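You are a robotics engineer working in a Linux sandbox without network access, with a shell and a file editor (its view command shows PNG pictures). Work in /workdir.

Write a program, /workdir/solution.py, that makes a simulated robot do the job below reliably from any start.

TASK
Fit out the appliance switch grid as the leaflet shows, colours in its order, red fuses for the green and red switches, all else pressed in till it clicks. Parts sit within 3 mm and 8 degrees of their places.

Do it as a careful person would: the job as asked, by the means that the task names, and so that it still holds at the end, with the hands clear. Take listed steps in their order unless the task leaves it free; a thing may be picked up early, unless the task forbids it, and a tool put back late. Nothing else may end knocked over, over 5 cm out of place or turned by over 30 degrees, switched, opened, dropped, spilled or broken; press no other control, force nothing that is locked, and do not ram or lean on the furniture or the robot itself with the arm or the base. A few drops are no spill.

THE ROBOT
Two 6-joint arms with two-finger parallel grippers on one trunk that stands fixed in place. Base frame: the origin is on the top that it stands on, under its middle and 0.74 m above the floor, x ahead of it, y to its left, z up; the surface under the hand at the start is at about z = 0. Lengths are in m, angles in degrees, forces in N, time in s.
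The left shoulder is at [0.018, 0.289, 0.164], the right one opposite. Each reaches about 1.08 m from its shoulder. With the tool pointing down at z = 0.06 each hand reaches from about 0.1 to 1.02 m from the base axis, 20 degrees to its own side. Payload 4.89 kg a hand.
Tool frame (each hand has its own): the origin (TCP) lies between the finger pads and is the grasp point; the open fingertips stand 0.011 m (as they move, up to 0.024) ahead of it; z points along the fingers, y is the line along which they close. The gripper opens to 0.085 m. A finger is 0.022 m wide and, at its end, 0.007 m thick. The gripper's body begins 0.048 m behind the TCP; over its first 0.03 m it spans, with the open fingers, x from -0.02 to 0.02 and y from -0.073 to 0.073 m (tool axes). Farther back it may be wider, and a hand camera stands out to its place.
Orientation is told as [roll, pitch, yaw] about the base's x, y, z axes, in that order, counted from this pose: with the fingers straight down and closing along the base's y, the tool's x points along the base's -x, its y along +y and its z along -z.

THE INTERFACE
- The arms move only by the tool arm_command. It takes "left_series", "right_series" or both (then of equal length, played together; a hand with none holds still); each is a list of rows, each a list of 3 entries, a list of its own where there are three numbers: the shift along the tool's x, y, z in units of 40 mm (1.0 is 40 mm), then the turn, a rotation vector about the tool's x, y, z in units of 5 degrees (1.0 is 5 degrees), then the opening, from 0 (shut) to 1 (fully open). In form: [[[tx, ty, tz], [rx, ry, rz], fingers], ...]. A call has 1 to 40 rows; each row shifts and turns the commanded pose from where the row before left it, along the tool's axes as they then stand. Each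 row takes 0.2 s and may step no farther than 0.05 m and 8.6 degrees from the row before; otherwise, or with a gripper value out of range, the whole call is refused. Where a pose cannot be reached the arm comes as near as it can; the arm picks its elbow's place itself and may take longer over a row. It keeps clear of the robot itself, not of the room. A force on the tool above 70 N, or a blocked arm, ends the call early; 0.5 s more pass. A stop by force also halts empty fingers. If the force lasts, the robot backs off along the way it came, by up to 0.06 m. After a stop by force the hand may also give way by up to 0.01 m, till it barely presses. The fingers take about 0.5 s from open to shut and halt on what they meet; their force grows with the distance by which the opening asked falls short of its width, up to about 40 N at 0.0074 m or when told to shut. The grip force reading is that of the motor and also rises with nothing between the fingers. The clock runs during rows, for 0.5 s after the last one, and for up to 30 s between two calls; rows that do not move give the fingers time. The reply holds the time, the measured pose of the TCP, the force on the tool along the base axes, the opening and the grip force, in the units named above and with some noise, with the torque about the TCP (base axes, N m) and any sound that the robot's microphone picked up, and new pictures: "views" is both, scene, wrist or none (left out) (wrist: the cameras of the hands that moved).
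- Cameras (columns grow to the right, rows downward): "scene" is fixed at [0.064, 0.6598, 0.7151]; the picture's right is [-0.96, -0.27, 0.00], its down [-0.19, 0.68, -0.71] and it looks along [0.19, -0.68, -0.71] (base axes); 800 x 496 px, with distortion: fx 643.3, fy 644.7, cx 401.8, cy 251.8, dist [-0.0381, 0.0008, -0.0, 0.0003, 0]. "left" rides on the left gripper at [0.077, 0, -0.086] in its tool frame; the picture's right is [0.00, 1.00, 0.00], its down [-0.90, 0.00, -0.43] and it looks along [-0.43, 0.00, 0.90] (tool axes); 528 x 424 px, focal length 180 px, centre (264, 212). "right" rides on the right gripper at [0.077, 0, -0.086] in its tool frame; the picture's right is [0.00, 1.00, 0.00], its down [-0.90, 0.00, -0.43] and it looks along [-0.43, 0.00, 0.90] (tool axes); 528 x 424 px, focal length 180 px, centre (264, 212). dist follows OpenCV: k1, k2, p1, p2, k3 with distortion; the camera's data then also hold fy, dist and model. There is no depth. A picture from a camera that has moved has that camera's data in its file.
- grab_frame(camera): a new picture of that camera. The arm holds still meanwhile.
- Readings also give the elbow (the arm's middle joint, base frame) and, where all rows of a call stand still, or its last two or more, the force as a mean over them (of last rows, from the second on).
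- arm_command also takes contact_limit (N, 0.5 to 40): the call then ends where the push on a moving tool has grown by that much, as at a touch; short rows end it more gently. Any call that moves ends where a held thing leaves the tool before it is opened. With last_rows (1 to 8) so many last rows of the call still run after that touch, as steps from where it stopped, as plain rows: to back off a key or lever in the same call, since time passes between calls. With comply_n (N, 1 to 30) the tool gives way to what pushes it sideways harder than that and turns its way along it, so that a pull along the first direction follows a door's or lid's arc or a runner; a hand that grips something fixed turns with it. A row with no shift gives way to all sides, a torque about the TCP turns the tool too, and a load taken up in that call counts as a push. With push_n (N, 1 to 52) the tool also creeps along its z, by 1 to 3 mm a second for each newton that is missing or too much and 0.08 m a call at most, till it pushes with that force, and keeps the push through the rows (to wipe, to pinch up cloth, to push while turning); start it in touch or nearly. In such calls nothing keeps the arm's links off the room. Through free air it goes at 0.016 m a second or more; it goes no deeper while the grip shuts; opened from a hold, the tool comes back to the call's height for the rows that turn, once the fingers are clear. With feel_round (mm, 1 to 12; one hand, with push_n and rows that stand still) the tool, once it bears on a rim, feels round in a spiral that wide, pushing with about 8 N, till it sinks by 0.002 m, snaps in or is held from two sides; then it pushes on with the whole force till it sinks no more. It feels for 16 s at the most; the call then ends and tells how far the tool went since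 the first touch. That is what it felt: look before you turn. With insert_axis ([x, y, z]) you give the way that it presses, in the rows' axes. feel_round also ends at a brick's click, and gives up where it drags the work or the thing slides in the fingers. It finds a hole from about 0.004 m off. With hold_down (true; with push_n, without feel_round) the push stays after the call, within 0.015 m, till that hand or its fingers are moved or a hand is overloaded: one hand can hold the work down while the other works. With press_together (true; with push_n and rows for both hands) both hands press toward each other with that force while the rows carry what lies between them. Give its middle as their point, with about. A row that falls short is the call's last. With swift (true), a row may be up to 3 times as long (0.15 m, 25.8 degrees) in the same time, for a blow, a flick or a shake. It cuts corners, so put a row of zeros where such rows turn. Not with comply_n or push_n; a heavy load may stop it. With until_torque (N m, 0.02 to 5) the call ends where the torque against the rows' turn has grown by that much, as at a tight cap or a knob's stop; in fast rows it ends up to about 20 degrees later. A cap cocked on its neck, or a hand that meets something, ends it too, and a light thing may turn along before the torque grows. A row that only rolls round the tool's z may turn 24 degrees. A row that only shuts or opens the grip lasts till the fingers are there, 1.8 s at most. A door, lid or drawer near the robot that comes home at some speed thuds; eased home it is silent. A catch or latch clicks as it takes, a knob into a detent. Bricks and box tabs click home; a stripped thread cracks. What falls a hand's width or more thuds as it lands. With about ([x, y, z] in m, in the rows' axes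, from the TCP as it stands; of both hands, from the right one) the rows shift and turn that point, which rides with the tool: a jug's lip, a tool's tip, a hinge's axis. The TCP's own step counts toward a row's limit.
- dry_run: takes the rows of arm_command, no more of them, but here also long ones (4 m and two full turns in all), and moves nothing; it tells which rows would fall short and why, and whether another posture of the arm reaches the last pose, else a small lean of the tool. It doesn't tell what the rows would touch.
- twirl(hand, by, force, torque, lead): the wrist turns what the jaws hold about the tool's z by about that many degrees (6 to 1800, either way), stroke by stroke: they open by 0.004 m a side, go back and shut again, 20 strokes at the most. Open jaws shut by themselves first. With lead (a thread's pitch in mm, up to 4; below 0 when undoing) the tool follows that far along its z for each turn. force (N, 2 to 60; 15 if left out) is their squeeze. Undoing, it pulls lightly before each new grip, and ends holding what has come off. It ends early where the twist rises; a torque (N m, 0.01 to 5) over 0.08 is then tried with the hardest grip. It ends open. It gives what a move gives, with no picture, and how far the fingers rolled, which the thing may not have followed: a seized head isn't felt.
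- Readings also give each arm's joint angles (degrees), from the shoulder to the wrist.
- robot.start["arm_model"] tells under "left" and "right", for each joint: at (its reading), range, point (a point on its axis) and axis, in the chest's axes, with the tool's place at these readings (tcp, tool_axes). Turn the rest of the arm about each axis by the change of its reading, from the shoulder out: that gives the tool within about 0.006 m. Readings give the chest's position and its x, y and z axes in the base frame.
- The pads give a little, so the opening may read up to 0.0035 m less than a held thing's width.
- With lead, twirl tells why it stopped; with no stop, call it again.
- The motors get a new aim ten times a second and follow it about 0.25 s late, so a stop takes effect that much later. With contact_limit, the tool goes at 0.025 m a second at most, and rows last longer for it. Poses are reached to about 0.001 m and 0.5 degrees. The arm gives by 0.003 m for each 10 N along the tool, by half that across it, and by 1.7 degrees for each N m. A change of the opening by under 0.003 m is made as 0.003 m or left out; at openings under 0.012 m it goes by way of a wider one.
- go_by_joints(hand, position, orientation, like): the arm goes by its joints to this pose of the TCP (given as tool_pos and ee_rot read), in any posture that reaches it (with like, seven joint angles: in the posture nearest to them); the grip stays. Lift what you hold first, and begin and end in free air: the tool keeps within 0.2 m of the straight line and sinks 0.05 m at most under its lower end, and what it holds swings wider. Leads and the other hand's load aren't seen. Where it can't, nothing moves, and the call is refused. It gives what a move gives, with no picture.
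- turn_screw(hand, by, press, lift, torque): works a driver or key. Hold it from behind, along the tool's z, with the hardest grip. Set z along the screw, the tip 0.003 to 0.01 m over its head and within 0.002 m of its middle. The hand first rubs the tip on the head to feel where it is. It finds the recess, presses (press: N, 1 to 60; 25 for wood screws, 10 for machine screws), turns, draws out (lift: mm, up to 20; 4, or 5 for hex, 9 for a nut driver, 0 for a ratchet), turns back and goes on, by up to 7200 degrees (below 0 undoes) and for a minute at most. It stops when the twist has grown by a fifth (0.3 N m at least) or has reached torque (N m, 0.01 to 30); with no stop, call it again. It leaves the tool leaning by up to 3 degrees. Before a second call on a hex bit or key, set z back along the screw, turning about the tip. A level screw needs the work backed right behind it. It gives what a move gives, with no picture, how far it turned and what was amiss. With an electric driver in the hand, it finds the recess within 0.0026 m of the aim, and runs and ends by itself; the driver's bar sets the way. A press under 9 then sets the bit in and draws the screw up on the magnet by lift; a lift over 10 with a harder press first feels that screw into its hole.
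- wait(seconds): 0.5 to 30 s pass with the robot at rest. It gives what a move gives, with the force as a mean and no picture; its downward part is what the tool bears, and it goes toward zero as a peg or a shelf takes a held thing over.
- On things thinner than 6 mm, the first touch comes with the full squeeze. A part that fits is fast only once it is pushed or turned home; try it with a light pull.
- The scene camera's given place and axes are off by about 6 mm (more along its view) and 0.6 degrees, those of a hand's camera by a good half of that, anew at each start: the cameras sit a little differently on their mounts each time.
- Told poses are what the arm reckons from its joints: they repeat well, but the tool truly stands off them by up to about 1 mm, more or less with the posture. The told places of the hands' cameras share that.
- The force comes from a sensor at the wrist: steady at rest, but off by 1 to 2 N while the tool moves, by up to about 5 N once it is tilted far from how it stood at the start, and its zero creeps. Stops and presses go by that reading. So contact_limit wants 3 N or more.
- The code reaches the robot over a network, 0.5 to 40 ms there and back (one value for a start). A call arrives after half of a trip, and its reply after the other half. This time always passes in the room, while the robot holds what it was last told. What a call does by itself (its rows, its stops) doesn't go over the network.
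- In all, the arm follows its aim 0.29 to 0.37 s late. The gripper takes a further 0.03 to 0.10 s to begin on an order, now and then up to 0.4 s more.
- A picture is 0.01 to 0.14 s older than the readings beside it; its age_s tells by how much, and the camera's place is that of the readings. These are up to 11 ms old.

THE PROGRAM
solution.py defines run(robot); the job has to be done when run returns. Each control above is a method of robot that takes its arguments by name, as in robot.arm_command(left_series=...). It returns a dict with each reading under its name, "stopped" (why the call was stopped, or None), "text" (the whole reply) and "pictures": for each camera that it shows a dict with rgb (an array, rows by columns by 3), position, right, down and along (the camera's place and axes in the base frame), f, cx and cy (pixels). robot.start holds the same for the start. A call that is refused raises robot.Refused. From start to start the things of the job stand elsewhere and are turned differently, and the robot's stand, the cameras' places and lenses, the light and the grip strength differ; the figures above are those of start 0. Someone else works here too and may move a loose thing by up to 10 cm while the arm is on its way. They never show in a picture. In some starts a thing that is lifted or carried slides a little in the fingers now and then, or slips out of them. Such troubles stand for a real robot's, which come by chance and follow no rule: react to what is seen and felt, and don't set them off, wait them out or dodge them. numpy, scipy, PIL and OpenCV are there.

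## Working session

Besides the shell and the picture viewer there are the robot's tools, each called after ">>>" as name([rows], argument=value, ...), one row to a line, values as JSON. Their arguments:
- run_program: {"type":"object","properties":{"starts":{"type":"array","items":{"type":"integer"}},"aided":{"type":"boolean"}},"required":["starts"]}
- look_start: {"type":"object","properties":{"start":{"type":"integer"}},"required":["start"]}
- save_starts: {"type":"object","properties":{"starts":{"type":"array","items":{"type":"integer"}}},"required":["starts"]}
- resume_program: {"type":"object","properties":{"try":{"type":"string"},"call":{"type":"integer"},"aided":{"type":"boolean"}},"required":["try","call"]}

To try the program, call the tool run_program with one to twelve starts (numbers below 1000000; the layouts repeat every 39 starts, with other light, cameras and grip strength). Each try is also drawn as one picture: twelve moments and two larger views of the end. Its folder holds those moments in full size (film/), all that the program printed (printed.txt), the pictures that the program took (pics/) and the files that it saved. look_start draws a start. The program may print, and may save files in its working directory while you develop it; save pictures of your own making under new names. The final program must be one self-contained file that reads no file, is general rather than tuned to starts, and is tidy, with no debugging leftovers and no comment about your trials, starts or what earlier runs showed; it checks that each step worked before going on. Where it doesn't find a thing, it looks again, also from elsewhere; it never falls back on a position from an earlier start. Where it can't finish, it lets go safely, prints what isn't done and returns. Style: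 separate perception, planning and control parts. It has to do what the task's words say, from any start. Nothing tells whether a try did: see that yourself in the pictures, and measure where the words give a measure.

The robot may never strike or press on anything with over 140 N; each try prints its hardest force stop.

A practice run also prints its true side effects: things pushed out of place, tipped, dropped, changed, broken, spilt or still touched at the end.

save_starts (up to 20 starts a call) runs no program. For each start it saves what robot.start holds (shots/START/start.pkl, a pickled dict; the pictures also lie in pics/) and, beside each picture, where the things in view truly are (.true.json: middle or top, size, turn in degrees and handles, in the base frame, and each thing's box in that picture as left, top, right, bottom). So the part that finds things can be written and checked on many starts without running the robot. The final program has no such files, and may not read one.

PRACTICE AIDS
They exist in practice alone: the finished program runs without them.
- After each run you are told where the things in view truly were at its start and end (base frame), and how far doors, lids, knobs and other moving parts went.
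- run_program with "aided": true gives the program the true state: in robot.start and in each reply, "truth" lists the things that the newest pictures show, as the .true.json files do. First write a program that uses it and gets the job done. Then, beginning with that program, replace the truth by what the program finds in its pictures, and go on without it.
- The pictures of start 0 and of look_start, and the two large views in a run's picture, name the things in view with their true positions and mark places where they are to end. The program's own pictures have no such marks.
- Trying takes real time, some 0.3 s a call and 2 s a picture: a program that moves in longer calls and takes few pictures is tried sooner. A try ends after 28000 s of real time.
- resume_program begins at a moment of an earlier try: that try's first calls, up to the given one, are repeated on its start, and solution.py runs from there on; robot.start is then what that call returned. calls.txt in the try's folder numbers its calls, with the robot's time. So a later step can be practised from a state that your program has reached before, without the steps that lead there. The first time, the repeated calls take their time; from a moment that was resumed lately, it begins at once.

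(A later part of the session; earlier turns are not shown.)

```bash
cd /workdir && cat src/f_space.py src/g_a_looks.py src/g_b_grips.py
```

```text
# ----------------------------------------------------------------------------
# Planning: free space and routes through it
# ----------------------------------------------------------------------------

FAR = 0.04
LINK_SLACK = 0.012
BODY_SLACK = 0.035
TRAVEL_ROOM = 0.014
JOINT_WEIGHTS = np.array([1.0, 1.0, 1.0, 0.6, 0.6, 0.3])


class Obstacles:
    """The table, the cloth on it and a set of blocks, each given by its pose and its half sizes."""

    def __init__(self, blocks, cloth=None):
        self.cloth = cloth
        self.poses = np.array([block[0] for block in blocks]).reshape(-1, 4, 4)
        self.halves = np.array([block[1] for block in blocks]).reshape(-1, 3)
        self.spans = np.einsum("nij,nj->ni", np.abs(self.poses[:, :3, :3]), self.halves)

    def distance(self, centres, radii):
        """For each set of balls in centres, its least distance to anything, up to FAR."""
        points = centres.reshape(-1, 3)
        reach = np.broadcast_to(radii, centres.shape[:-1]).ravel()
        least = np.minimum(points[:, 2] - reach, FAR)
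        if self.cloth is not None:
            voxels = (points - np.array(VOLUME)[:, 0]).T / VOXEL
            least = np.minimum(least, ndimage.map_coordinates(self.cloth, voxels, order=1, mode="nearest") - reach)
        order = np.argsort(points[:, 2] - reach)
        ordered, ordered_reach = points[order], reach[order]
        heights = ordered[:, 2] - ordered_reach
        for T, half, span in zip(self.poses, self.halves, self.spans):
            count = np.searchsorted(heights, T[2, 3] + span[2] + FAR)
            slack = ordered_reach[:count] + FAR
            near = np.flatnonzero((np.abs(ordered[:count, 1] - T[1, 3]) < span[1] + slack)
                                  & (np.abs(ordered[:count, 0] - T[0, 3]) < span[0] + slack))
            if len(near):
                out = np.abs((ordered[near] - T[:3, 3]) @ T[:3, :3]) - half
                gap = np.linalg.norm(np.maximum(out, 0), axis=1) + np.minimum(out.max(axis=1), 0)
                least[order[near]] = np.minimum(least[order[near]], gap - ordered_reach[near])
        return least.reshape(centres.shape[:-1]).min(axis=-1)


def ball_distance(centres, radii, others, other_radii):
    """For each set of balls in centres, its least distance to the other set, or to its own one of the others."""
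    squares = (dot(centres, centres)[..., None] + dot(others, others)[..., None, :]
               - 2 * centres @ np.swapaxes(others, -1, -2))
    return ((np.sqrt(np.maximum(squares, 0)) - other_radii).min(axis=-1) - radii).min(axis=-1)


class Space:
    """The room that one arm has among the obstacles, the robot's body and the other arm."""

    def __init__(self, side, hand, obstacles, other_joints, other_hand):
        self.side, self.hand, self.obstacles = side, hand, obstacles
        other_tool, other_links = forward(other_side(side), other_joints)
        self.body = np.vstack([MAST, np.column_stack([other_links[0], LINK_RADII])])
        self.other_hand = placed(other_tool[0], other_hand)

    def room(self, joints, meeting=False):
        """The least clearance of the arm in each posture; negative where it may not go.

        At a meeting, the other hand does not count."""
        joints = np.atleast_2d(joints)
        rooms = np.full(len(joints), -1.0)
        usable = comfortable(joints)
        if not usable.any():
            return rooms
        tools, links = forward(self.side, joints[usable])
        hand, radii = apply(tools, self.hand[:, :3]), self.hand[:, 3]

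        def part(first, last):
            chosen = (LINK_OF_BALL >= first) & (LINK_OF_BALL <= last)
            return links[:, chosen], LINK_RADII[chosen]

        body, other_hand = ((balls[:, :3], balls[:, 3]) for balls in (self.body, self.other_hand))
        robot = np.min([ball_distance(hand, radii, *part(PEDESTAL, FOREARM_LINK)), ball_distance(hand, radii, *body),
                        ball_distance(*part(FOREARM_LINK + 1, FLANGE), *part(PEDESTAL, UPPER_LINK)),
                        ball_distance(*part(UPPER_LINK - 1, FLANGE), *body),
                        ball_distance(*part(UPPER_LINK - 1, FLANGE), *other_hand)], axis=0)
        rooms[usable] = np.min([self.obstacles.distance(hand, radii), ball_distance(hand, radii, *other_hand) + meeting,
                                self.obstacles.distance(*part(UPPER_LINK, FLANGE)) - LINK_SLACK,
                                4 * (robot - BODY_SLACK)], axis=0)
        return rooms

    def line_room(self, start, end):
        """The least clearance on the straight way between two tool poses."""
        length, angle = difference(start, end)
        joints = joints_for(self.side, blend(start, end, max(1, math.ceil(length / 0.006), math.ceil(angle / 4))))
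        return self.room(joints).min() if np.all(np.abs(np.diff(joints, axis=0)) < 20) else -1.0

    def route(self, start, goal, random):
        """Postures that lead from start to goal by straight moves of the joints, or None."""
        end_rooms = self.room([start, goal])
        nodes = [start, goal]
        for tries in (0, 25, 70, 150):
            nodes += self._waypoints(start, goal, tries, random)
            postures = np.array(nodes)
            costs = cdist(postures * JOINT_WEIGHTS, postures * JOINT_WEIGHTS) + 12
            for _ in range(1 + tries // 2):
                previous = dijkstra(costs, indices=1, return_predecessors=True)[1]
                path = [0]
                while path[-1] > 1 or len(path) == 1:
                    path.append(previous[path[-1]])
                if path[-1] < 0:
                    break
                blocked = [(a, b) for a, b in zip(path, path[1:]) if not self._passable(postures, a, b, end_rooms)]
                if not blocked:
                    return postures[path[1:]]
                for a, b in blocked:
                    costs[a, b] = costs[b, a] = 0
        return None

    def _passable(self, postures, a, b, end_rooms):
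        change = np.abs((postures[b] - postures[a]) * JOINT_WEIGHTS).max()
        share = np.linspace(0, 1, math.ceil(change / 1.2) + 2)
        needed = np.full(len(share), TRAVEL_ROOM)
        for node, away in ((a, share), (b, 1 - share)):
            if node < 2:
                needed = np.minimum(needed, max(end_rooms[node], -0.02) + (away * change - 1) * MM)
                needed[away * change < 3 * (end_rooms[node] < 0)] = -np.inf
        joints = postures[a] + share[:, None] * (postures[b] - postures[a])
        return all(np.all(self.room(joints[first::4]) >= needed[first::4]) for first in (2, 0, 1, 3))

    def _waypoints(self, start, goal, count, random):
        if count == 0:
            return []
        ends = forward(self.side, [start, goal])[0]
        raised = np.concatenate([shifted(ends, Z * rise) for rise in (0.04, 0.09, 0.2)])
        spread = random.normal(size=(count, 6)) * random.uniform(3, 10 + count / 3, (count, 1))
        joints = np.vstack([joints_for(self.side, raised), PARKED,
                            start + random.random((count, 1)) * (goal - start) + spread])
        return list(joints[self.room(joints) > TRAVEL_ROOM])


# ----------------------------------------------------------------------------
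# Planning: where to look from
# ----------------------------------------------------------------------------

LOOK_ROOM = 0.012
OVERVIEWS = (((0.45, 0.52, 0.32), 0), ((0.33, 0.32, 0.32), 0), ((0.5, 0.22, 0.32), 0), ((0.33, 0.08, 0.32), 0),
             ((0.36, 0.0, 0.32), -22))


def free_space(side, obstacles, hand):
    return Space(side, hand, obstacles, PARKED, hand_balls(85))


def overview_stations(shift):
    """High postures, clear of anything on the table, that show all of it between them."""
    return [(side, joints_for(side, pose((place + shift) * MIRROR[side], tool_axes(0, pitch)))[0])
            for side in SIDES for place, pitch in OVERVIEWS]


def tools_at(eyes, yaws, pitches):
    """All tool poses with these turns that put the camera at one of these places."""
    axes = np.array([tool_axes(yaw, pitch) for yaw in yaws for pitch in pitches])
    tools = np.tile(np.eye(4), (len(eyes), len(axes), 1, 1))
    tools[..., :3, :3], tools[..., :3, 3] = axes, eyes[:, None] - axes @ CAMERA_PLACE
    return tools.reshape(-1, 4, 4)


def sight(tools, targets):
    """How well the camera shows each target from each tool pose, and along which direction."""
    cameras = tools @ CAMERA_MOUNT
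    rays = targets - cameras[:, None, :3, 3]
    local = rays @ cameras[:, :3, :3]
    across, down = (local[..., axis] / np.maximum(local[..., 2], 1e-4) for axis in (0, 1))
    framed = (np.abs(across) < 1.2) & (down > -0.95) & (down < 0.03)
    steep = -unit(rays)[..., 2] > 0.6
    return framed * steep * np.minimum(0.2 / np.linalg.norm(rays, axis=-1), 1.25) ** 2, unit(rays)


def choose_stations(spaces, tools, targets, count, known=(), cover=None):
    """Picks postures till each target is shown about count times, from unlike directions.

    spaces: the free space of each arm that may look; known: tool poses from which it is shown already."""
    options = [(side, joints_for(side, tools)) for side in spaces]
    usable = np.array([comfortable(joints) for _, joints in options])
    quality, directions = sight(tools, targets)
    novelty, wanted = np.ones_like(quality), np.full(len(targets), float(count))

    def note(tool):
        shown, along = (values[0] for values in sight(tool[None], targets))
        wanted[:] -= np.minimum(1.5 * shown, 1)
        np.minimum(novelty, np.where(shown > 0.4, np.linalg.norm(directions - along, axis=-1) / 0.7, 1), out=novelty)

    for tool in known:
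        note(tool)
    stations = []
    for _ in range(400):
        gains = (quality * novelty) @ np.clip(wanted, 0, 2) * usable.any(axis=0)
        best = gains.argmax()
        if gains[best] < 0.2 + 0.02 * len(targets):
            break
        if cover is not None:
            eye = apply(tools[best], CAMERA_PLACE)
            hidden = (cover.cast(eye[None], targets - eye)[0] < 1) & (quality[best] > 0)
            if hidden.any():
                quality[best, hidden] = 0
                continue
        able = [(side, joints[best]) for (side, joints), reaches in zip(options, usable[:, best])
                if reaches and spaces[side].room(joints[best])[0] > LOOK_ROOM]
        usable[:, best] = False
        if able:
            stations.append(min(able, key=lambda station: np.abs(station[1] - PARKED) @ JOINT_WEIGHTS))
            note(tools[best])
    return stations


def survey_stations(spaces, low, high, count=4, known=()):
    """Low postures that show the table between two corners from several sides."""
    targets = grid(*(np.arange(a, b, 0.035) for a, b in zip(low, high)), [0.02]).reshape(-1, 3)
    eyes = grid(*(np.arange(a - 0.04, b + 0.05, 0.045) for a, b in zip(low, high)), [0.205]).reshape(-1, 3)
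    return choose_stations(spaces, tools_at(eyes, range(0, 360, 45), [0]), targets, count, known)


def calibration_stations(space, board):
    """Postures that show the box with the hand turned all ways."""
    stations = []
    for yaw in range(0, 360, 72):
        tools = [pose(board[:3, 3] + (0, 0, height) + ahead * turn(Z, yaw + more) @ X, tool_axes(yaw + more))
                 for height in (0.16, 0.2) for more in (0, 18, -18, 36) for ahead in (0.04, 0.07)]
        joints = joints_for(space.side, tools)
        stations += [(space.side, posture) for posture in joints[space.room(joints) > LOOK_ROOM][:1]]
    return stations
# ----------------------------------------------------------------------------
# Planning: grips, handovers and the way into the box
# ----------------------------------------------------------------------------

FINGER_ROOMS = np.array([7, 3.5, 1.5]) * MM
LEANS = np.array([0, 12, -12, 24, -24])
LEAST_DEPTH = 6 * MM
RELEASE = 6 * MM
PICK_BACK, HANDOVER_BACK = 0.07, 0.05
HOVER, HIGH_HOVER = 9 * MM, 0.05
EASY_POSTURE = np.array([15.0, 5.0, 100.0, 100.0, 90.0, 0.0])
MEETING_ZONE, MEETING_ROOM = ((0.2, -0.22, 0.14), (0.42, 0.22, 0.28)), 0.01
DRAG = 0.016


def hand_at(gap):
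    return hand_balls(round(min(gap, FULL_GAP) / MM))


def backed(tool, distance):
    return tool @ pose(-distance * Z)


def strain(joints):
    return np.linalg.norm((joints - EASY_POSTURE) * JOINT_WEIGHTS, axis=-1)


def grips_all_round(grips, symmetries):
    """The poses, widths, depths and merits of these grips on each of the part's like sides."""
    poses = symmetries[:, None] @ np.array([grip.pose for grip in grips])
    figures = np.tile([(grip.width, grip.depth, grip.merit) for grip in grips], (len(symmetries), 1))
    return poses.reshape(-1, 4, 4), *figures.T


def plan_seating(world, slot, side, grip):
    """The seat, among those that the part's symmetry allows, that suits this arm and grip; None if none does."""
    handling = slot.kind.handling
    seats = slot.seat @ handling.symmetries
    tools = world.board @ seats @ grip.pose
    upright = tools[:, 2, 2] < -0.9
    if not upright.any():
        return None
    seats, tools, obstacles = seats[upright], tools[upright], world.obstacles()
    joints = joints_for(side, tools)
    rooms = np.min([free_space(side, obstacles, hand_at(grip.width + more)).room(joints) for more in (0, RELEASE)]
                   + [free_space(side, obstacles, hand_at(grip.width)).room(
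                       joints_for(side, shifted(tools, (handling.engage + HIGH_HOVER) * Z))) - 0.01], axis=0)
    if rooms.max() < -0.5 * MM:
        return None
    along_row = np.abs(tools[:, :3, 1] @ world.board[:3, 0])
    return seats[np.argmax(np.minimum(rooms, 2 * MM) / MM + 3 * along_row - np.nan_to_num(strain(joints)) / 50
                           - 1000 * (rooms < -0.5 * MM))]


def plan_press(world, slot, effort):
    """The arm and the tool's pose that put the fingertips on the seated part, for the least effort."""
    gap, level = slot.kind.handling.press
    obstacles, options = world.obstacles(next((p for p in world.loose if world.stands_in(slot, p)), None)), []
    for side, grip in itertools.product(SIDES, top_grips(gap / MM, level / MM, 0)):
        tool = world.board @ slot.seat @ grip.pose
        joints = joints_for(side, shifted(np.array([tool, tool]), np.outer([0.005, 0.05], Z)))
        if free_space(side, obstacles, hand_at(gap)).room(joints).min() > 0:
            options.append((effort(side, joints[1]), side, tool))
    return min(options, key=lambda option: option[0])[1:] if options else None


def plan_meeting(world, giver, held, taken, random):
    """The pose of a part in free air at which one arm can take it from the other; None if there is none."""
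    taker, count, obstacles = other_side(giver), 30000, world.airspace()
    poses = pose(random.uniform(*MEETING_ZONE, (count, 3)), Rotation.random(count, random).as_matrix())
    giving, taking = hand_at(held.width + 2 * RELEASE), hand_at(taken.width + 2 * FINGER_ROOMS[0])
    ways = [(giver, held.pose), (taker, taken.pose), (giver, backed(held.pose, HANDOVER_BACK)),
            (taker, backed(taken.pose, HANDOVER_BACK))]
    joints = np.array([joints_for(side, poses @ grip) for side, grip in ways])
    able = np.flatnonzero(np.all([comfortable(postures) for postures in joints], axis=0))
    for (side, _), postures in zip(ways[2:], joints[2:]):
        flanges = forward(side, postures[able])[1][:, LINK_OF_BALL > FOREARM_LINK][:, ::2]
        able = able[obstacles.distance(flanges, LINK_RADII[-1]) > LINK_SLACK + MEETING_ROOM]
    over_box = np.abs(apply(inverse(world.board), poses[:, :3, 3])[:, :2]).max(axis=1) < 0.11
    costs = strain(joints[0]) + strain(joints[1]) + 300 * poses[:, 2, 3] + 25 * over_box
    for index in able[np.argsort(costs[able])[:60]]:
        give, take, give_back, take_back = joints[:, index]
        spaces = Space(giver, giving, obstacles, take, taking), Space(taker, taking, obstacles, give, giving)
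        if all(space.room(back)[0] > MEETING_ROOM and space.room(close, meeting=True)[0] > MEETING_ROOM
               for space, close, back in zip(spaces, (give, take), (give_back, take_back))):
            return poses[index]
    return None


def hands_apart(held, grips):
    """For each of these grips, how near the hand comes to one that holds the part already."""
    holding = placed(held.pose, np.vstack([hand_at(held.width), hand_at(held.width + 2 * RELEASE)]))
    gaps = []
    for grip in grips:
        hand = np.vstack([hand_at(grip.width), hand_at(grip.width + 2 * FINGER_ROOMS[0])])
        tools = np.array([backed(grip.pose, back) for back in (0, 0.01, 0.025)])
        gaps.append(ball_distance(apply(tools, hand[:, :3]), hand[:, 3], holding[:, :3], holding[:, 3]).min())
    return np.array(gaps)


def plan_handover(world, slot, giver, held, least_gap, random):
    """A grip by which the other hand can fit the part, and the part's pose for the handover; or None."""
    handling = slot.kind.handling
    grips = [grip for grip in map(Grip, *grips_all_round(handling.fitting, handling.symmetries))
             if grip.pose[:3, 2] @ held.pose[:3, 2] < 0.4]
    gaps = hands_apart(held, grips)
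    camera_away = np.array([grip.pose[:3, 0] @ held.pose[:3, 2] for grip in grips])
    merits = np.minimum(gaps, 6 * MM) / MM + [grip.merit for grip in grips] + 3 * camera_away
    suitable = (grips[index] for index in np.argsort(-merits) if gaps[index] > least_gap
                and plan_seating(world, slot, other_side(giver), grips[index]) is not None)
    for grip in itertools.islice(suitable, 4):
        meeting = plan_meeting(world, giver, held, grip, random)
        if meeting is not None:
            return grip, meeting
    return None


@dataclass(eq=False)
class Pick:
    """reach: the tool's pose in the part's frame before the fingers shut and turn the part square to them;
    leeway: by how much the fingers may stop short of it."""
    part: Part
    side: str
    grip: Grip
    reach: np.ndarray
    opening: float
    leeway: float
    merit: float


def pick_rooms(obstacles, side, tools, width, opening):
    """The clearance of an arm at each of these tool poses, with the fingers open and shut."""
    hand = np.vstack([hand_at(opening), hand_at(width)])
    rooms = obstacles.distance(apply(tools, hand[:, :3]), hand[:, 3])
    free, space = rooms > -3 * MM, free_space(side, obstacles, hand_at(opening))
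    for way, spare in ((tools, 0), (backed(tools, PICK_BACK), 0.008), (shifted(tools, PICK_BACK * Z), 0.008)):
        rooms[free] = np.minimum(rooms[free], space.room(joints_for(side, way[free])) - spare)
    return rooms


def pick_options(world, part, least_room):
    """The ways to take hold of a part, from the best on."""
    handling, obstacles = part.kind.handling, world.obstacles(part)
    poses, widths, depths, merits = grips_all_round(handling.fitting + handling.lifting, handling.symmetries)
    leans = np.array([pose(0.015 * Z, turn(X, lean)) @ pose(-0.015 * Z) for lean in LEANS])
    downward = np.flatnonzero((part.pose @ poses)[:, 2, 2] < -0.45)
    tools = part.pose @ poses[downward, None] @ leans
    leeways = depths[downward, None] - np.outer(widths[downward] / 2, np.tan(np.radians(np.abs(LEANS)))) - LEAST_DEPTH
    hopes = np.full((len(SIDES), len(FINGER_ROOMS), *tools.shape[:2]), -np.inf)
    for hope, side in zip(hopes, SIDES):
        joints = joints_for(side, tools)
        able = (comfortable(joints) & (tools[..., 2, 2].ravel() < -0.6)).reshape(tools.shape[:2])
        able &= (leeways > 0) | (LEANS == 0)
        costs = strain(joints).reshape(able.shape) / 25 + np.abs(LEANS) / 2.5 + 15 * tools[..., 2, 2]
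        for failed in (tool for failed_side, tool in part.failed_grips if failed_side == side):
            costs += 8 * ((tools[..., :3, :3] * failed[:3, :3]).sum(axis=(2, 3)) > 2.85)
        hope[:, able] = (merits[downward, None] - costs)[able] + 3 * np.log(FINGER_ROOMS / MM)[:, None]
    order = np.argsort(-hopes, axis=None)[:np.isfinite(hopes).sum()]
    waiting = []
    for batch in np.array_split(order, 1 + len(order) // 600):
        arms, rooms, rows, columns = np.unravel_index(batch, hopes.shape)
        own = downward[rows]
        openings = widths[own] + 2 * FINGER_ROOMS[rooms] + np.abs(LEANS)[columns] * 0.5 * MM
        settings = np.column_stack([arms, widths[own], openings])
        for arm, width, opening in np.unique(settings, axis=0):
            alike, side = np.flatnonzero((settings == (arm, width, opening)).all(axis=1)), SIDES[int(arm)]
            clearances = pick_rooms(obstacles, side, tools[rows[alike], columns[alike]], width, opening)
            waiting += [Pick(part, side, Grip(poses[own[k]], width), poses[own[k]] @ leans[columns[k]], opening,
                             leeways[rows[k], columns[k]], hopes.flat[batch[k]] + crowding(room))
                        for k, room in zip(alike, clearances) if room > least_room]
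        waiting.sort(key=lambda pick: pick.merit)
        while waiting and waiting[-1].merit >= hopes.flat[batch[-1]]:
            yield waiting.pop()
    yield from reversed(waiting)


def crowding(room):
    """What it costs a pick to have so little room."""
    return min(room / MM - 5, 0) + 3 * min(room / MM - 2.5, 0)


def plan_pick(world, part, slot, random):
    """The best pick that leads to the slot, or else one that at least gets the part out into the open; or None."""
    obstacles, roundabout, dead_ends = world.obstacles(part), None, []
    least_room = (0.5 + 1.2 * min(part.misses, 2)) * MM
    for pick in itertools.islice(pick_options(world, part, least_room), 200):
        tool, grip = part.pose @ pick.reach, pick.grip
        if any(side == pick.side and near(T, grip.pose, 4 * MM, 10) for side, T in dead_ends):
            continue
        space = free_space(pick.side, obstacles, hand_at(pick.opening))
        if space.line_room(backed(tool, PICK_BACK), tool) < least_room:
            continue
        if (plan_seating(world, slot, pick.side, grip) is not None
                or plan_handover(world, slot, pick.side, grip, 1.5 * MM, random) is not None):
            return pick
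        pick.merit -= 14
        roundabout = roundabout or pick
        dead_ends.append((pick.side, grip.pose))
        if len(dead_ends) == 10:
            break
    return roundabout


def plan_put_down(world, side, bulk):
    """A pose with the tool pointing down from which what it holds can be lowered onto free ground; or None."""
    around, (low, high) = world.around(), world.region()
    spots = grid(*(np.arange(a + 0.04, b - 0.04, 0.025) for a, b in zip(low, high)), [0.0]).reshape(-1, 3)
    nearby = grid(*[np.linspace(-0.05, 0.05, 21)] * 2, [0.0]).reshape(-1, 3)
    spots = spots[np.ptp(around.floor(spots[:, None] + nearby), axis=1) < MM]
    spots[:, 2] = around.floor(spots) + (bulk[:, 2] + bulk[:, 3]).max() + 0.015
    tools = pose(spots[:, None], np.array([tool_axes(yaw) for yaw in range(0, 360, 90)])).reshape(-1, 4, 4)
    space = free_space(side, world.obstacles(), bulk)
    joints, above = joints_for(side, tools), joints_for(side, shifted(tools, PICK_BACK * Z))
    able = np.flatnonzero(np.minimum(space.room(joints), space.room(above)) > 0.013)
    return tools[able[strain(joints[able]).argmin()]] if len(able) else None


def plan_drag(world, part):
    """For a part that is hemmed in: an arm, the pose of its shut fingers on top, and a shift that frees it; or None."""
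    around, skin = world.around(part), apply(part.pose, part.kind.skin)
    halo = skin[:, None] + grid(*[[-DRAG, 0, DRAG]] * 2, [0]).reshape(-1, 3)

    def hindrance(shift):
        way = skin + np.linspace(0.2, 1, 5)[:, None, None] * shift
        blocked, crowded = around.floor(way) > way[..., 2] + 2 * MM, around.floor(halo + shift) > part.pose[2, 3]
        return 20 * blocked.mean() + crowded.mean()

    shift = min((DRAG * turn(Z, angle) @ X for angle in range(0, 360, 30)), key=hindrance)
    place = np.append(part.pose[:2, 3], skin[:, 2].max() + fingertip(0))
    tools, options = pose(place, np.array([tool_axes(yaw) for yaw in range(0, 360, 30)])), []
    for side in SIDES:
        space = free_space(side, world.obstacles(part), hand_at(0))
        rooms = np.min([space.room(joints_for(side, shifted(tools, way))) for way in (0, shift, PICK_BACK * Z)], axis=0)
        options += [(cost, side, tool) for cost, tool, room in zip(strain(joints_for(side, tools)), tools, rooms)
                    if room > 0]
    return (*min(options, key=lambda option: option[0])[1:], shift) if options else None
```

```bash
cd /workdir && cat src/h_control.py src/i_scout.py
```

```text
# ----------------------------------------------------------------------------
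# Control: turning poses into rows, and keeping track of what the arms tell
# ----------------------------------------------------------------------------

ROWS_PER_CALL = 40
ROW_SHIFT, ROW_TURN = 0.04, 5.0
TOUCH, PUSH_STAGE, GIVE = 8, 18, 0.36 * MM


class Trouble(Exception):
    """A step did not come out as planned."""


class NoWay(Trouble):
    """An arm cannot get to a place."""


class Arm:
    def __init__(self, rig, side):
        self.rig, self.side = rig, side
        self.opening = FULL_GAP
        self.aim = None
        self.load = None
        self.grasp = None
        self.width = None

    def read(self, reply):
        roll, pitch, yaw = reply[self.side + "_ee_rot"]
        self.tool = pose(reply[self.side + "_tool_pos"], tool_axes(yaw, pitch, roll))
        self.joints = np.delete(reply[self.side + "_joint angles"], 2)
        self.gap = reply[self.side + "_finger_gap"]
        self.force = np.array(reply[self.side + "_ft_force"])

    def links(self):
        return np.column_stack([forward(self.side, self.joints)[1][0], LINK_RADII])

    def hand(self):
        return hand_balls(round(min(self.gap, FULL_GAP) / MM))

    def bulk(self):
        """Balls of the hand and of what it holds, in the tool's frame."""
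        if self.load is None:
            return self.hand()
        return np.vstack([placed(self.grasp, self.load.kind.balls), self.hand()])

    def fingers(self):
        return moved(finger_solids(self.gap), self.tool)

    def grip(self):
        return Grip(inverse(self.grasp), self.width)

    def holds(self, width):
        """Whether the shut fingers have halted on something of this width."""
        return -3.8 * MM < self.gap - width < 1.5 * MM

    def rows(self, poses):
        """Rows that lead the commanded pose through these poses."""
        steps = inverse(np.array([self.aim, *poses[:-1]])) @ np.array(poses)
        turns = Rotation.from_matrix(steps[:, :3, :3]).as_rotvec(degrees=True)
        return [[list(step[:3, 3] / ROW_SHIFT), list(spin / ROW_TURN), min(self.opening / FULL_GAP, 1.0)]
                for step, spin in zip(steps, turns)]

    def play(self, poses, picture=False, rehearse=False, **options):
        """Runs through the poses, one a row. Returns the last reply; a stop ends the run."""
        for first in range(0, len(poses), ROWS_PER_CALL):
            part = poses[first:first + ROWS_PER_CALL]
            series = {self.side + "_series": self.rows(part)}
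            if rehearse and "fall short" in self.rig.robot.dry_run(**series)["text"]:
                raise NoWay("the arm cannot follow the way")
            if picture and first + ROWS_PER_CALL >= len(poses):
                options["views"] = "wrist"
            reply = self.rig.robot.arm_command(**series, **options)
            self.rig.read(reply)
            on_aim = near(part[-1], self.tool, 1.2 * MM, 0.7) and not reply["stopped"] and "push_n" not in options
            self.aim = blend(part[-1], self.tool, 3)[0] if on_aim else self.tool
            if reply["stopped"]:
                break
        return reply

    def follow(self, postures, picture=False):
        """Moves the joints straight from one posture to the next."""
        poses, start = [], self.joints
        for goal in postures:
            share = np.linspace(0, 1, 60)
            tools = forward(self.side, start + share[:, None] * (goal - start))[0]
            effort = np.cumsum([0] + [max(d / 0.04, a / 7.5) + 1e-6 for d, a in map(difference, tools, tools[1:])])
            eased = np.linspace(-0.5, effort[-1] + 0.5, math.ceil(effort[-1]) + 2)[1:]
            poses += list(forward(self.side, start + np.interp(eased, effort, share)[:, None] * (goal - start))[0])
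            poses.append(poses[-1])
            start = goal
        self._expect(self.play(poses + poses[-1:], picture, rehearse=True), poses[-1])

    def line(self, goal, step=0.02, picture=False, **options):
        """Moves the tool straight to a pose and lets it settle there."""
        distance, angle = difference(self.aim, goal)
        poses = list(blend(self.aim, goal, max(1, math.ceil(distance / step), math.ceil(angle / 6))))
        return self.play(poses + [goal] * (1 + picture), picture, **options)

    def move(self, goal, step=0.02, picture=False, **options):
        self._expect(self.line(goal, step, picture, **options), goal)

    def feel(self, goal, slow=0.012):
        """Moves straight to a pose, slowly at the last, and stops at a touch. Returns the distance that is left."""
        distance = difference(self.aim, goal)[0]
        way = blend(self.aim, goal, max(1, round(distance / MM)))
        coarse = max(len(way) - round(slow / MM), 0)
        self.play([*way[4:coarse:5], *way[coarse + 1:-1:2], goal], contact_limit=TOUCH)
        return difference(self.tool, goal)[0]

    def push_down(self, force, **options):
        """Pushes ever harder, up to this force or till a click, and takes the load off again.

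        Returns the tool's pose under the load."""
        clicks = self.rig.clicks
        for stage in np.linspace(0, force, 1 + math.ceil(force / PUSH_STAGE))[1:]:
            reply = self.play([self.aim] * 5, push_n=float(stage), insert_axis=list(-self.aim[2, :3]), **options)
            if reply["stopped"] or self.rig.clicks > clicks:
                break
        loaded = self.tool
        if self.force[2] > 3:
            self.line(shifted(self.aim, GIVE * self.force[2] * Z), step=0.006)
        return loaded

    def set_gap(self, gap):
        self.opening = gap
        self.play([self.aim])

    def release(self, room):
        self.load = None
        self.set_gap(self.gap + room)

    def _expect(self, reply, goal):
        if reply["stopped"] or not near(self.tool, goal, 4 * MM, 2.5):
            raise Trouble(reply["stopped"] or "the arm fell short")


class Rig:
    """Both arms and their cameras."""

    def __init__(self, robot):
        self.robot = robot
        self.arms = {side: Arm(self, side) for side in SIDES}
        self.lenses = {side: Lens() for side in SIDES}
        self.random = np.random.default_rng(0)
        self.view = None
        self.clicks = 0
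        self.read(robot.start)
        for arm in self.arms.values():
            arm.aim = arm.tool

    def read(self, reply):
        for arm in self.arms.values():
            arm.read(reply)
        self.clicks += any(line.startswith("heard") and "snap" in line for line in reply.get("text", "").splitlines())
        for side in set(SIDES) & set(reply["pictures"]):
            own, other = self.arms[side], self.arms[other_side(side)]
            robot = [MAST, own.links()[:-3], other.links(), placed(other.tool, other.hand())]
            self.view = View(reply["pictures"][side], side, self.lenses[side], own.hand()[:-2], np.vstack(robot))

    def travel(self, side, joints, obstacles, picture=False, park=True):
        """Takes one arm to a posture by a free route, with the other arm parked first."""
        arm, other = self.arms[side], self.arms[other_side(side)]
        if park and np.abs(other.joints - PARKED).max() > 3:
            self.park(other.side, obstacles)
        route = Space(side, arm.bulk(), obstacles, other.joints, other.bulk()).route(arm.joints, joints, self.random)
        if route is None:
            raise NoWay("there is no free way")
        arm.follow(route, picture)
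        return self.view

    def park(self, side, obstacles):
        """Parks an arm, and before it the other one if that is in its way."""
        try:
            self.travel(side, PARKED, obstacles, park=False)
        except NoWay:
            self.travel(other_side(side), PARKED, obstacles, park=False)
            self.travel(side, PARKED, obstacles, park=False)

    def go(self, arm, tool, obstacles, **options):
        joints = joints_for(arm.side, tool)
        if not comfortable(joints)[0]:
            raise NoWay("the place is out of reach")
        return self.travel(arm.side, joints[0], obstacles, **options)

    def tour(self, stations, obstacles):
        """Takes a picture at each of these sides and postures that can be reached, in a short order."""
        views, stations = [], list(stations)
        while stations:
            side, joints = stations.pop(np.argmin([self.effort(*station) for station in stations]))
            with contextlib.suppress(NoWay):
                views.append(self.travel(side, joints, obstacles, picture=True))
        return views

    def effort(self, side, joints):
        """A measure of how far the arms have to go till one of them has this posture."""
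        changes = np.array([joints - self.arms[side].joints, PARKED - self.arms[other_side(side)].joints])
        return np.linalg.norm(changes * JOINT_WEIGHTS, axis=1) @ (1, 3)
# ----------------------------------------------------------------------------
# Control: looking about
# ----------------------------------------------------------------------------

SAFE_HEIGHT, NEARBY = 0.38, 0.13
UNSEEN = Obstacles([(pose((0.6, 0, 0.135)), (0.33, 0.9, 0.135))])
BOX_CORNERS = grid([-0.05, 0.05], [-0.05, 0.05], [0.05]).reshape(-1, 3)


def overlook(rig):
    """Finds the board, the leaflet and the clutter from high up. Returns the world and the views."""
    for arm in rig.arms.values():
        arm.move(shifted(arm.aim, (SAFE_HEIGHT - arm.aim[2, 3]) * Z))
    views = []
    for shift in ((0, 0, 0), (-0.04, -0.04, 0.03), (0.04, 0.04, 0.06)):
        views += rig.tour(overview_stations(np.array(shift)), UNSEEN)
        board, board_share = find_board(views)
        leaflet, leaflet_share = find_leaflet(views, board)
        if min(board_share, leaflet_share) > 0.33:
            balance_white(views, leaflet)
            return World(board, leaflet, find_cloth(views)), views
    raise Trouble("the box or the leaflet is not to be seen")


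def looking_spaces(rig, world):
    return {side: free_space(side, world.airspace(), arm.bulk()) for side, arm in rig.arms.items()}


def look_over(rig, world, low, high, count=4):
    """Fresh views of the table between two corners."""
    return rig.tour(survey_stations(looking_spaces(rig, world), low, high, count), world.airspace())


def survey(rig, world, overviews):
    """Looks closely at all the table, and fixes the cameras' mounts, the board and the leaflet. Returns the views."""
    spaces = looking_spaces(rig, world)
    stations = [station for space in spaces.values() for station in calibration_stations(space, world.board)]
    stations += survey_stations(spaces, *world.region(), known=[forward(*station)[0][0] for station in stations])
    views = rig.tour(stations, world.airspace())
    of_box = [view for view in overviews + views if view.sees(apply(world.board, BOX_CORNERS)).sum() >= 3
              and np.linalg.norm(view.eye - world.board[:3, 3]) < 0.45]
    world.board = levelled(calibrate(Shape(FIRM_SOLIDS, 5 * MM), of_box, world.board))
    card = Shape(leaflet_solids(), 8 * MM)
    world.leaflet = levelled(refine(card, overviews + views, world.leaflet[None], firmness(LEVEL))[0])
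    world.cloth = find_cloth(overviews + views)
    return views


def read_leaflet(rig, world, views):
    """The order of the colours, from more views of the drawing if these do not tell."""
    drawing = apply(world.leaflet, np.mean(DRAWN_SWITCHES) * MM * Y)[:2]
    for reach in (0.04, 0.06, 0.09):
        order = read_order(views, world.leaflet)
        if order is not None:
            return order
        views = look_over(rig, world, drawing - reach, drawing + reach / 2, 6)
    raise Trouble("the leaflet's colours cannot be read")


def check_board(rig, world):
    """Looks whether the board is still in its place, and finds it anew if it is not."""
    views = look_over(rig, world, world.board[:2, 3] - 0.04, world.board[:2, 3] + 0.04, 3)
    if views and world.follow_board(views, []) is not None:
        return
    views += rig.tour(overview_stations(np.zeros(3)), world.airspace())
    board, share = find_board(views)
    if share > DOUBTFUL:
        world.move_board(board)
    if world.follow_board(views, []) is None:
        raise Trouble("the box is not to be seen")


def seek(rig, world, part):
    """Looks for a lost part: where it was last, then all over the table, then beyond."""
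    areas = [world.region(), world.region(0.15)]
    if part.pose is not None and part.losses < 3:
        areas.insert(0, np.clip([part.pose[:2, 3] - NEARBY, part.pose[:2, 3] + NEARBY], *world.region(0.15)))
    part.sought = True
    check_board(rig, world)
    for low, high in areas:
        views = look_over(rig, world, low, high)
        if views:
            world.update(views, low, high, on_box=part.pose is not None)
        if part not in world.lost:
            return
```

```bash
cd /workdir && cat src/j_skills.py src/k_job.py; cat dev/log.py
```

```text
# ----------------------------------------------------------------------------
# Control: taking, handing over and fitting a part
# ----------------------------------------------------------------------------

RESTING = np.array([2 * MM, 2 * MM, 0.4 * MM, 1.0, 1.0, 6.0])
HELD = np.array([0.6 * MM, 0.4 * MM, 0.6 * MM, 0.3, 0.5, 0.3])
HELD_BY_OTHER = np.array([1.0 * MM] * 3 + [0.7] * 3)
IN_SEAT = np.array([0.5 * MM, 0.5 * MM, 3 * MM, 2.0, 2.0, 2.0])
FAINT = 0.18
PRESS_FORCE = 50


class Hands:
    def __init__(self, rig, world):
        self.rig, self.world = rig, world

    def go(self, arm, tool, **options):
        return self.rig.go(arm, tool, self.world.airspace(), **options)

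    def pick_up(self, pick):
        """Returns the arm, holding the part in free air."""
        arm, part, world = self.rig.arms[pick.side], pick.part, self.world
        arm.set_gap(pick.opening)
        view = self.go(arm, backed(part.pose @ pick.reach, PICK_BACK), picture=True)
        seen, share = confirm(part.kind, [view], part.pose[None], world.around(part), RESTING)
        if share > DOUBTFUL and near(seen, part.pose, 4 * MM, 15):
            part.pose = seen
        elif len(part.failed_grips) < 2 and part.kind.clarity == 1:
            part.failed_grips.append((arm.side, arm.tool))
            world.lose(part)
            raise Trouble(f"the {part.kind.name} is not where it was")
        tool = part.pose @ pick.reach
        arm.line(backed(tool, PICK_BACK - 0.02))
        if not self._take_hold(arm, tool, pick.grip.width, pick.leeway, PICK_BACK):
            part.failed_grips.append((arm.side, tool))
            part.misses += 1
            world.lose(part)
            raise Trouble(f"the fingers did not get the {part.kind.name}")
        world.take(part)
        arm.load, arm.width, arm.grasp = part, pick.grip.width, grasp_after(arm.tool, tool, pick.grip)
        arm.move(shifted(arm.aim, PICK_BACK * Z), step=0.012, picture=True)
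        self.measure_grasp(arm)
        return arm

    def _take_hold(self, arm, tool, width, leeway, back):
        """Feels its way to a tool pose and shuts the fingers; backs off again unless they get this width."""
        opening, left = arm.opening, arm.feel(tool)
        if left < max(leeway, 3 * MM):
            if left > 1.5 * MM:
                arm.line(backed(arm.aim, 1.2 * MM))
            arm.set_gap(0)
            if arm.holds(width):
                return True
            arm.set_gap(opening)
        arm.line(backed(tool, back))
        return False

    def measure_grasp(self, arm):
        """Finds in the newest picture how the part sits between the fingers."""
        if not arm.holds(arm.width):
            raise Trouble(f"the {arm.load.kind.name} is out of the grip")
        seen, share = fit_held(arm.load.kind, [self.rig.view], arm.tool @ arm.grasp, arm.tool, arm.fingers(), HELD)
        if share > FAINT:
            arm.grasp = inverse(arm.tool) @ seen

    def hand_over(self, giver, slot):
        """Returns the other arm, holding the part by its top."""
        rig, taker, kind = self.rig, self.rig.arms[other_side(giver.side)], slot.kind
        for _ in range(2):
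            plan = plan_handover(self.world, slot, giver.side, giver.grip(), -0.5 * MM, rig.random)
            if plan is None:
                break
            grip, meeting = plan
            self.go(giver, meeting @ giver.grip().pose, picture=True)
            self.measure_grasp(giver)
            taker.set_gap(grip.width + 2 * FINGER_ROOMS[0])
            expected = giver.tool @ giver.grasp
            view = self.go(taker, backed(expected @ grip.pose, HANDOVER_BACK), picture=True, park=False)
            seen, share = fit_held(kind, [view], expected, giver.tool, giver.fingers(), HELD_BY_OTHER)
            if share > FAINT:
                giver.grasp = inverse(giver.tool) @ seen
            if hands_apart(giver.grip(), [grip])[0] < -MM:
                continue
            tool = giver.tool @ giver.grasp @ grip.pose
            taker.line(backed(tool, HANDOVER_BACK - 0.015))
            if self._take_hold(taker, tool, grip.width, 0, HANDOVER_BACK):
                taker.load, taker.width, taker.grasp = giver.load, grip.width, grasp_after(taker.tool, tool, grip)
                giver.release(2 * RELEASE)
                giver.move(backed(giver.aim, HANDOVER_BACK))
                return taker
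        raise Trouble(f"the other hand cannot take the {kind.name}")

    def insert(self, arm, slot):
        """Brings the part down into its slot, pushes it and lets go. Returns whether it clicked."""
        world, part, handling = self.world, arm.load, slot.kind.handling
        seat = plan_seating(world, slot, arm.side, arm.grip())
        if seat is None:
            raise Trouble(f"the {slot.kind.name} cannot go in by this grip")

        def tool_at(board, height):
            return shifted(board @ seat @ inverse(arm.grasp), height * Z)

        def height():
            return (arm.tool @ arm.grasp - board @ seat)[2, 3]

        self.go(arm, tool_at(world.board, handling.engage + HIGH_HOVER), picture=True)
        self.measure_grasp(arm)
        clicks = self.rig.clicks
        for spiral in (3, 4, 6):
            if plan_seating(world, slot, arm.side, arm.grip()) is None:
                break
            arm.move(tool_at(world.board, handling.engage + HOVER), picture=True)
            self.measure_grasp(arm)
            board = world.follow_board([self.rig.view], moved(slot.kind.solids, arm.tool @ arm.grasp) + arm.fingers())
            if board is None:
                break
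            arm.line(tool_at(board, handling.engage + HOVER / 2))
            arm.feel(tool_at(board, -MM), slow=HIGH_HOVER)
            if height() > handling.engage - 3.5 * MM:
                arm.push_down(10, feel_round=spiral)
            if arm.holds(arm.width) and height() < handling.engage - 3.5 * MM:
                if self.rig.clicks == clicks:
                    arm.push_down(handling.push)
                part.pose = board @ seat
                world.loose.append(part)
                arm.release(RELEASE)
                arm.line(shifted(arm.aim, 0.04 * Z), picture=True)
                return self.rig.clicks > clicks
            arm.move(tool_at(board, handling.engage + HOVER + 0.01))
        arm.move(shifted(arm.aim, 0.03 * Z))
        raise Trouble(f"the {slot.kind.name} does not find its way in")

    def press_home(self, slot):
        """Presses the part in the slot with the fingertips. Returns whether it clicked or is all the way down."""
        plan = plan_press(self.world, slot, self.rig.effort)
        if plan is None:
            raise Trouble(f"there is no room to press the {slot.kind.name}")
        arm, tool, board, clicks = self.rig.arms[plan[0]], plan[1], self.world.board, self.rig.clicks
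        arm.set_gap(slot.kind.handling.press[0])
        if not near(arm.tool, shifted(tool, 0.04 * Z), 0.02, 10):
            self.go(arm, shifted(tool, 0.04 * Z), picture=True)
            self.world.follow_board([self.rig.view], [])
            tool = self.world.board @ inverse(board) @ tool
        arm.line(shifted(tool, 0.025 * Z))
        arm.feel(tool, slow=0.03)
        down = (arm.push_down(PRESS_FORCE) - tool)[2, 3] < 0
        if arm.opening > 0:
            arm.release(RELEASE)
        arm.line(shifted(tool, 0.04 * Z), picture=True)
        return down or self.rig.clicks > clicks

    def sits_in(self, slot, part):
        """Whether the newest picture shows the part at its seat."""
        world = self.world
        board = world.follow_board([self.rig.view], moved(part.kind.solids, part.pose))
        seat = (world.board if board is None else board) @ slot.seat
        seen, share = confirm(slot.kind, [self.rig.view.bared()], seat[None], world.around(part), IN_SEAT)
        return share > FAINT and near(seen, seat, 2.5 * MM, 8)

    def put_down(self, arm):
        """Sets what the arm holds on free ground."""
        part, tool = arm.load, plan_put_down(self.world, arm.side, arm.bulk())
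        if tool is None:
            raise Trouble("there is no free ground")
        self.go(arm, shifted(tool, 0.04 * Z))
        arm.feel(shifted(tool, -0.025 * Z), slow=0.03)
        part.pose = arm.tool @ arm.grasp
        arm.release(2 * RELEASE)
        self.world.lose(part)
        arm.move(shifted(arm.aim, PICK_BACK * Z))

    def drag_free(self, part):
        """Draws a part away from what hems it in, with the fingertips on its top."""
        plan = plan_drag(self.world, part)
        if plan is None:
            raise Trouble(f"the {part.kind.name} cannot be reached")
        side, tool, shift = plan
        arm = self.rig.arms[side]
        arm.set_gap(0)
        self.go(arm, shifted(tool, PICK_BACK * Z))
        self.world.lose(part)
        arm.feel(shifted(tool, -2 * MM * Z))
        arm.play(blend(arm.aim, shifted(arm.aim, shift), 8), push_n=6)
        part.pose, part.misses = shifted(part.pose, shift), 0
        arm.move(shifted(arm.aim, PICK_BACK * Z))

    def empty(self):
        """Notes what has slipped from the hands, and puts down what has not."""
        for arm in self.rig.arms.values():
            if arm.load is not None and arm.gap < MM:
                arm.load.pose = arm.tool @ arm.grasp
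                self.world.lose(arm.load)
                arm.release(2 * RELEASE)
            elif arm.load is not None:
                self.put_down(arm)


def grasp_after(reached, planned, grip):
    """The part's pose in the tool's frame once the fingers have shut and centred it."""
    return shifted(inverse(grip.pose), (inverse(reached) @ planned)[:3, 3] * (1, 0, 1))
# ----------------------------------------------------------------------------
# The job
# ----------------------------------------------------------------------------

ATTEMPTS = 8


class Job:
    def __init__(self, robot):
        self.rig, self.setbacks = Rig(robot), (Trouble, robot.Refused)
        self.world = self.hands = None

    def prepare(self):
        """Looks over the table and the leaflet. Returns the slots of each step."""
        self.world, overviews = overlook(self.rig)
        self.hands = Hands(self.rig, self.world)
        views = survey(self.rig, self.world, overviews)
        steps = leaflet_steps(read_leaflet(self.rig, self.world, views))
        self.world.expect([slot for step in steps for slot in step])
        self.world.update(views, *self.world.region(), on_box=False)
        return steps

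    def do_step(self, slots):
        """Fills these slots, turning to another one whenever one gives trouble."""
        while not all(slot.done for slot in slots):
            slot = min((slot for slot in slots if not slot.done), key=lambda slot: slot.attempts)
            if slot.attempts == ATTEMPTS:
                raise Trouble(f"the {slot.kind.name} could not be fitted")
            slot.attempts += 1
            try:
                self.hands.empty()
                if not self.world.board_sure:
                    check_board(self.rig, self.world)
                self.fill(slot, self.parts_for(slot))
            except self.setbacks as trouble:
                print(f"Trying again: {trouble}")

    def parts_for(self, slot):
        """The loose parts of the slot's kind, after looking for whatever is lost."""
        world = self.world
        for part in list(world.lost):
            needed = part.kind is slot.kind and not any(other.kind is slot.kind for other in world.loose)
            if part in world.lost and (needed or not part.sought):
                seek(self.rig, world, part)
        parts = [part for part in world.loose if part.kind is slot.kind]
        if not parts:
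            raise Trouble(f"no {slot.kind.name} is to be seen")
        return parts

    def fill(self, slot, parts):
        world, hands, handling = self.world, self.hands, slot.kind.handling
        part, clicked = next((part for part in parts if world.stands_in(slot, part)), None), False
        if part is None:
            arm = self.fetch(slot, [part for part in parts if not any(world.stands_in(s, part) for s in world.slots)]
                             or parts)
            part = arm.load
            clicked = hands.insert(arm, slot)
            if not hands.sits_in(slot, part) and handling.press is None:
                world.lose(part)
                raise Trouble(f"the {slot.kind.name} is not in its place")
        if handling.press is not None and not clicked and not hands.press_home(slot):
            part.failed_presses += 1
            world.lose(part)
            raise Trouble(f"the {slot.kind.name} does not click in")
        world.take(part)
        slot.done = True

    def fetch(self, slot, parts):
        """Returns an arm that holds one of these parts by a grip that can fit it."""
        world, random = self.world, self.rig.random
        picks = list(filter(None, (plan_pick(world, part, slot, random) for part in parts)))
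        if not picks:
            self.hands.drag_free(parts[slot.attempts % len(parts)])
            raise Trouble(f"the {slot.kind.name} had to be drawn into the open")
        arm = self.hands.pick_up(max(picks, key=lambda pick: pick.merit))
        if plan_seating(world, slot, arm.side, arm.grip()) is None:
            return self.hands.hand_over(arm, slot)
        return arm

    def finish(self):
        """Lets go of anything that is held, takes the hands clear and tells what is not done."""
        if self.world is None:
            return print("Nothing is fitted.")
        for action in (self.hands.empty, *(functools.partial(self.park, side) for side in SIDES)):
            try:
                action()
            except self.setbacks as trouble:
                print(f"While clearing the hands: {trouble}")
        missing = [slot.kind.name for slot in self.world.slots if not slot.done]
        print("Not fitted: " + ", ".join(missing) if missing else "All is fitted." if self.world.slots else "Nothing is fitted.")

    def park(self, side):
        self.rig.park(side, self.world.airspace())


def run(robot):
    job = Job(robot)
    try:
        for step in job.prepare():
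            job.do_step(step)
    except job.setbacks as trouble:
        print(f"Stopping: {trouble}")
    job.finish()
import pickle, time, traceback
_T0=time.time(); _LOG=open('log.txt','w',buffering=1); _S=dict(call=0,clock=0,pic=0); _VIEWS=[]; _EV=[]
def _log(*a): print(f"[{_S['call']} {_S['clock']:.0f}s {time.time()-_T0:.0f}r p{_S['pic']}]",*a,file=_LOG)
def _n(T): return ' '.join(f'{v:.1f}' for v in np.r_[T[:3,3]*1000,Rotation.from_matrix(T[:3,:3]).as_rotvec(degrees=True)])
def _d(A,B,axes=np.eye(3)):
    e=pose_errors(A,B); return ' '.join(f'{v:.1f}' for v in np.r_[e[:3]@axes*1000,np.degrees(e[3:]@axes)])
_COMMON=('clock','left_','right_','chest','stops so','picture','left joints','right joints')
_read=Rig.read
def _rd(self,reply):
    _read(self,reply); _S['clock']=reply.get('clock',0); _S['rig']=self
    for side in set(SIDES)&set(reply['pictures']):
        self.view.index=_S['pic']=len(_VIEWS); _VIEWS.append(dict(picture=reply['pictures'][side],side=side,joints={k:a.joints for k,a in self.arms.items()},gaps={k:a.gap for k,a in self.arms.items()},tool=self.arms[side].tool))
    extra=[l[:170] for l in reply.get('text','').splitlines() if not l.startswith(_COMMON) and l.strip() and '.png' not in l]
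    extra=[l.replace('the force on the tool changed by as much as was asked','touch').split('; the commanded')[0] for l in extra]
    if extra and _S['call']: _log('   text:',' | '.join(extra))
Rig.read=_rd
def _wrap(owner,name,after,before=None):
    old=owner[name] if isinstance(owner,dict) else getattr(owner,name)
    def new(*a,**k):
        t=time.time(); b=before(*a,**k) if before else None
        r=old(*a,**k)
        try: after(r,b,time.time()-t,*a,**k)
        except Exception: _log('logger',traceback.format_exc()[-300:])
        return r
    if isinstance(owner,dict): owner[name]=new
    else: setattr(owner,name,new)
_G=globals(); _no=lambda *a,**k:None
def _idx(views): return [getattr(v,'index',-1) for v in views]
def _fh(r,b,t,kind,views,expected,tool,fingers,freedom):
    _log(f'  fit_held {kind.name} {r[1]:.2f} d',_d(r[0],expected,tool[:3,:3])); _EV.append(('held',kind.name,_idx(views),expected,tool,r[0],r[1]))
_wrap(_G,'fit_held',_fh)
def _cf(r,b,t,kind,views,poses,around,freedom,**k):
    if len(views)==1: _log(f'  confirm {kind.name} {r[1]:.2f} d',_d(r[0],poses[0])); _EV.append(('confirm',kind.name,_idx(views),poses[0],None,r[0],r[1]))
_wrap(_G,'confirm',_cf)
def _fb(r,b,t,w,views,hiding): _log('  board d','NONE' if r is None else _d(r,b)); _EV.append(('board','',_idx(views),b,None,r,0))
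_wrap(World,'follow_board',_fb,lambda w,*a:w.board)
def _up(r,b,t,w,views,low,high,on_box):
    _log(f'update {len(views)} views {np.round(low,2)} {np.round(high,2)} {t:.0f}s lost',[p.kind.name for p in w.lost],'new',[(p.kind.name,_n(p.pose)) for p in w.loose if p in b and len(b)<10])
    _EV.append(('update','',_idx(views),low,high,[(p.kind.name,p.pose) for p in w.loose],dict(board=w.board,leaflet=w.leaflet,done=[s.done for s in w.slots]))); _S['world']=w
_wrap(World,'update',_up,lambda w,*a,**k:list(w.lost))
def _f(a): return ' '.join(f'{v:.0f}' for v in a.force)
_wrap(Arm,'feel',lambda r,b,t,a,goal,**k:_log('  feel left',_d(a.tool,goal),'F',_f(a)))
_wrap(Arm,'push_down',lambda r,b,t,a,force,**k:_log(f'  push {force} {k or ""} went',_d(r,b),'F',_f(a),f'z {r[2,3]*1000:.1f} {a.tool[2,3]*1000:.1f}'),lambda a,*r,**k:a.tool)
_wrap(Arm,'set_gap',lambda r,b,t,a,gap:_log(f'  shut {a.gap*1000:.1f} F',_f(a)) if gap==0 else None)
_wrap(Hands,'pick_up',_no,lambda h,p:_log(f'PICK {p.part.kind.name} {p.side} at',_n(p.part.pose),f'w {p.grip.width*1000:.1f} open {p.opening*1000:.1f} merit {p.merit:.0f} tilt {np.degrees(np.arccos(min(1,-(p.part.pose@p.reach)[2,2]))):.0f}'))
_wrap(Hands,'hand_over',_no,lambda h,a,s:_log('HANDOVER from',a.side))
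_wrap(Hands,'insert',lambda r,*a:_log('  clicked',r),lambda h,a,s:_log('INSERT',s.kind.name,a.side,_n(s.seat)[:16],'grasp',_n(a.grasp)))
_wrap(Hands,'press_home',lambda r,*a:_log('  pressed',r),lambda h,s:_log('PRESS'))
_wrap(Hands,'put_down',_no,lambda h,a:_log('PUTDOWN',a.side))
_wrap(Hands,'drag_free',_no,lambda h,p:_log('DRAG',_n(p.pose)))
_print=print
def print(*a,**k):
    if 'file' not in k: _log('!!',*a)
    if 'file' in k or not a[0].startswith('Trying'): _print(*a,**k)
_run=run
class _Robot:
    def __init__(s,r): s.r=r
    def __getattr__(s,name):
        f=getattr(s.r,name)
        if name in('arm_command','grab_frame','dry_run'):
            def g(**k): _S['call']+=1; return f(**k)
            return g
        return f
def run(robot):
    try: _run(_Robot(robot))
    except Exception: _log(traceback.format_exc()); _print(traceback.format_exc()[-500:])
    finally:
        w=_S.get('world')
        for v in _VIEWS: v['picture']=dict(v['picture'],rgb=cv2.imencode('.png',v['picture']['rgb'])[1])
        pickle.dump(_VIEWS,open('views.pkl','wb')); pickle.dump(dict(events=_EV,lenses={k:(l.mount,l.gains) for k,l in _S['rig'].lenses.items()},cloth=None if w is None else np.float32(w.cloth)),open('events.pkl','wb'))
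```

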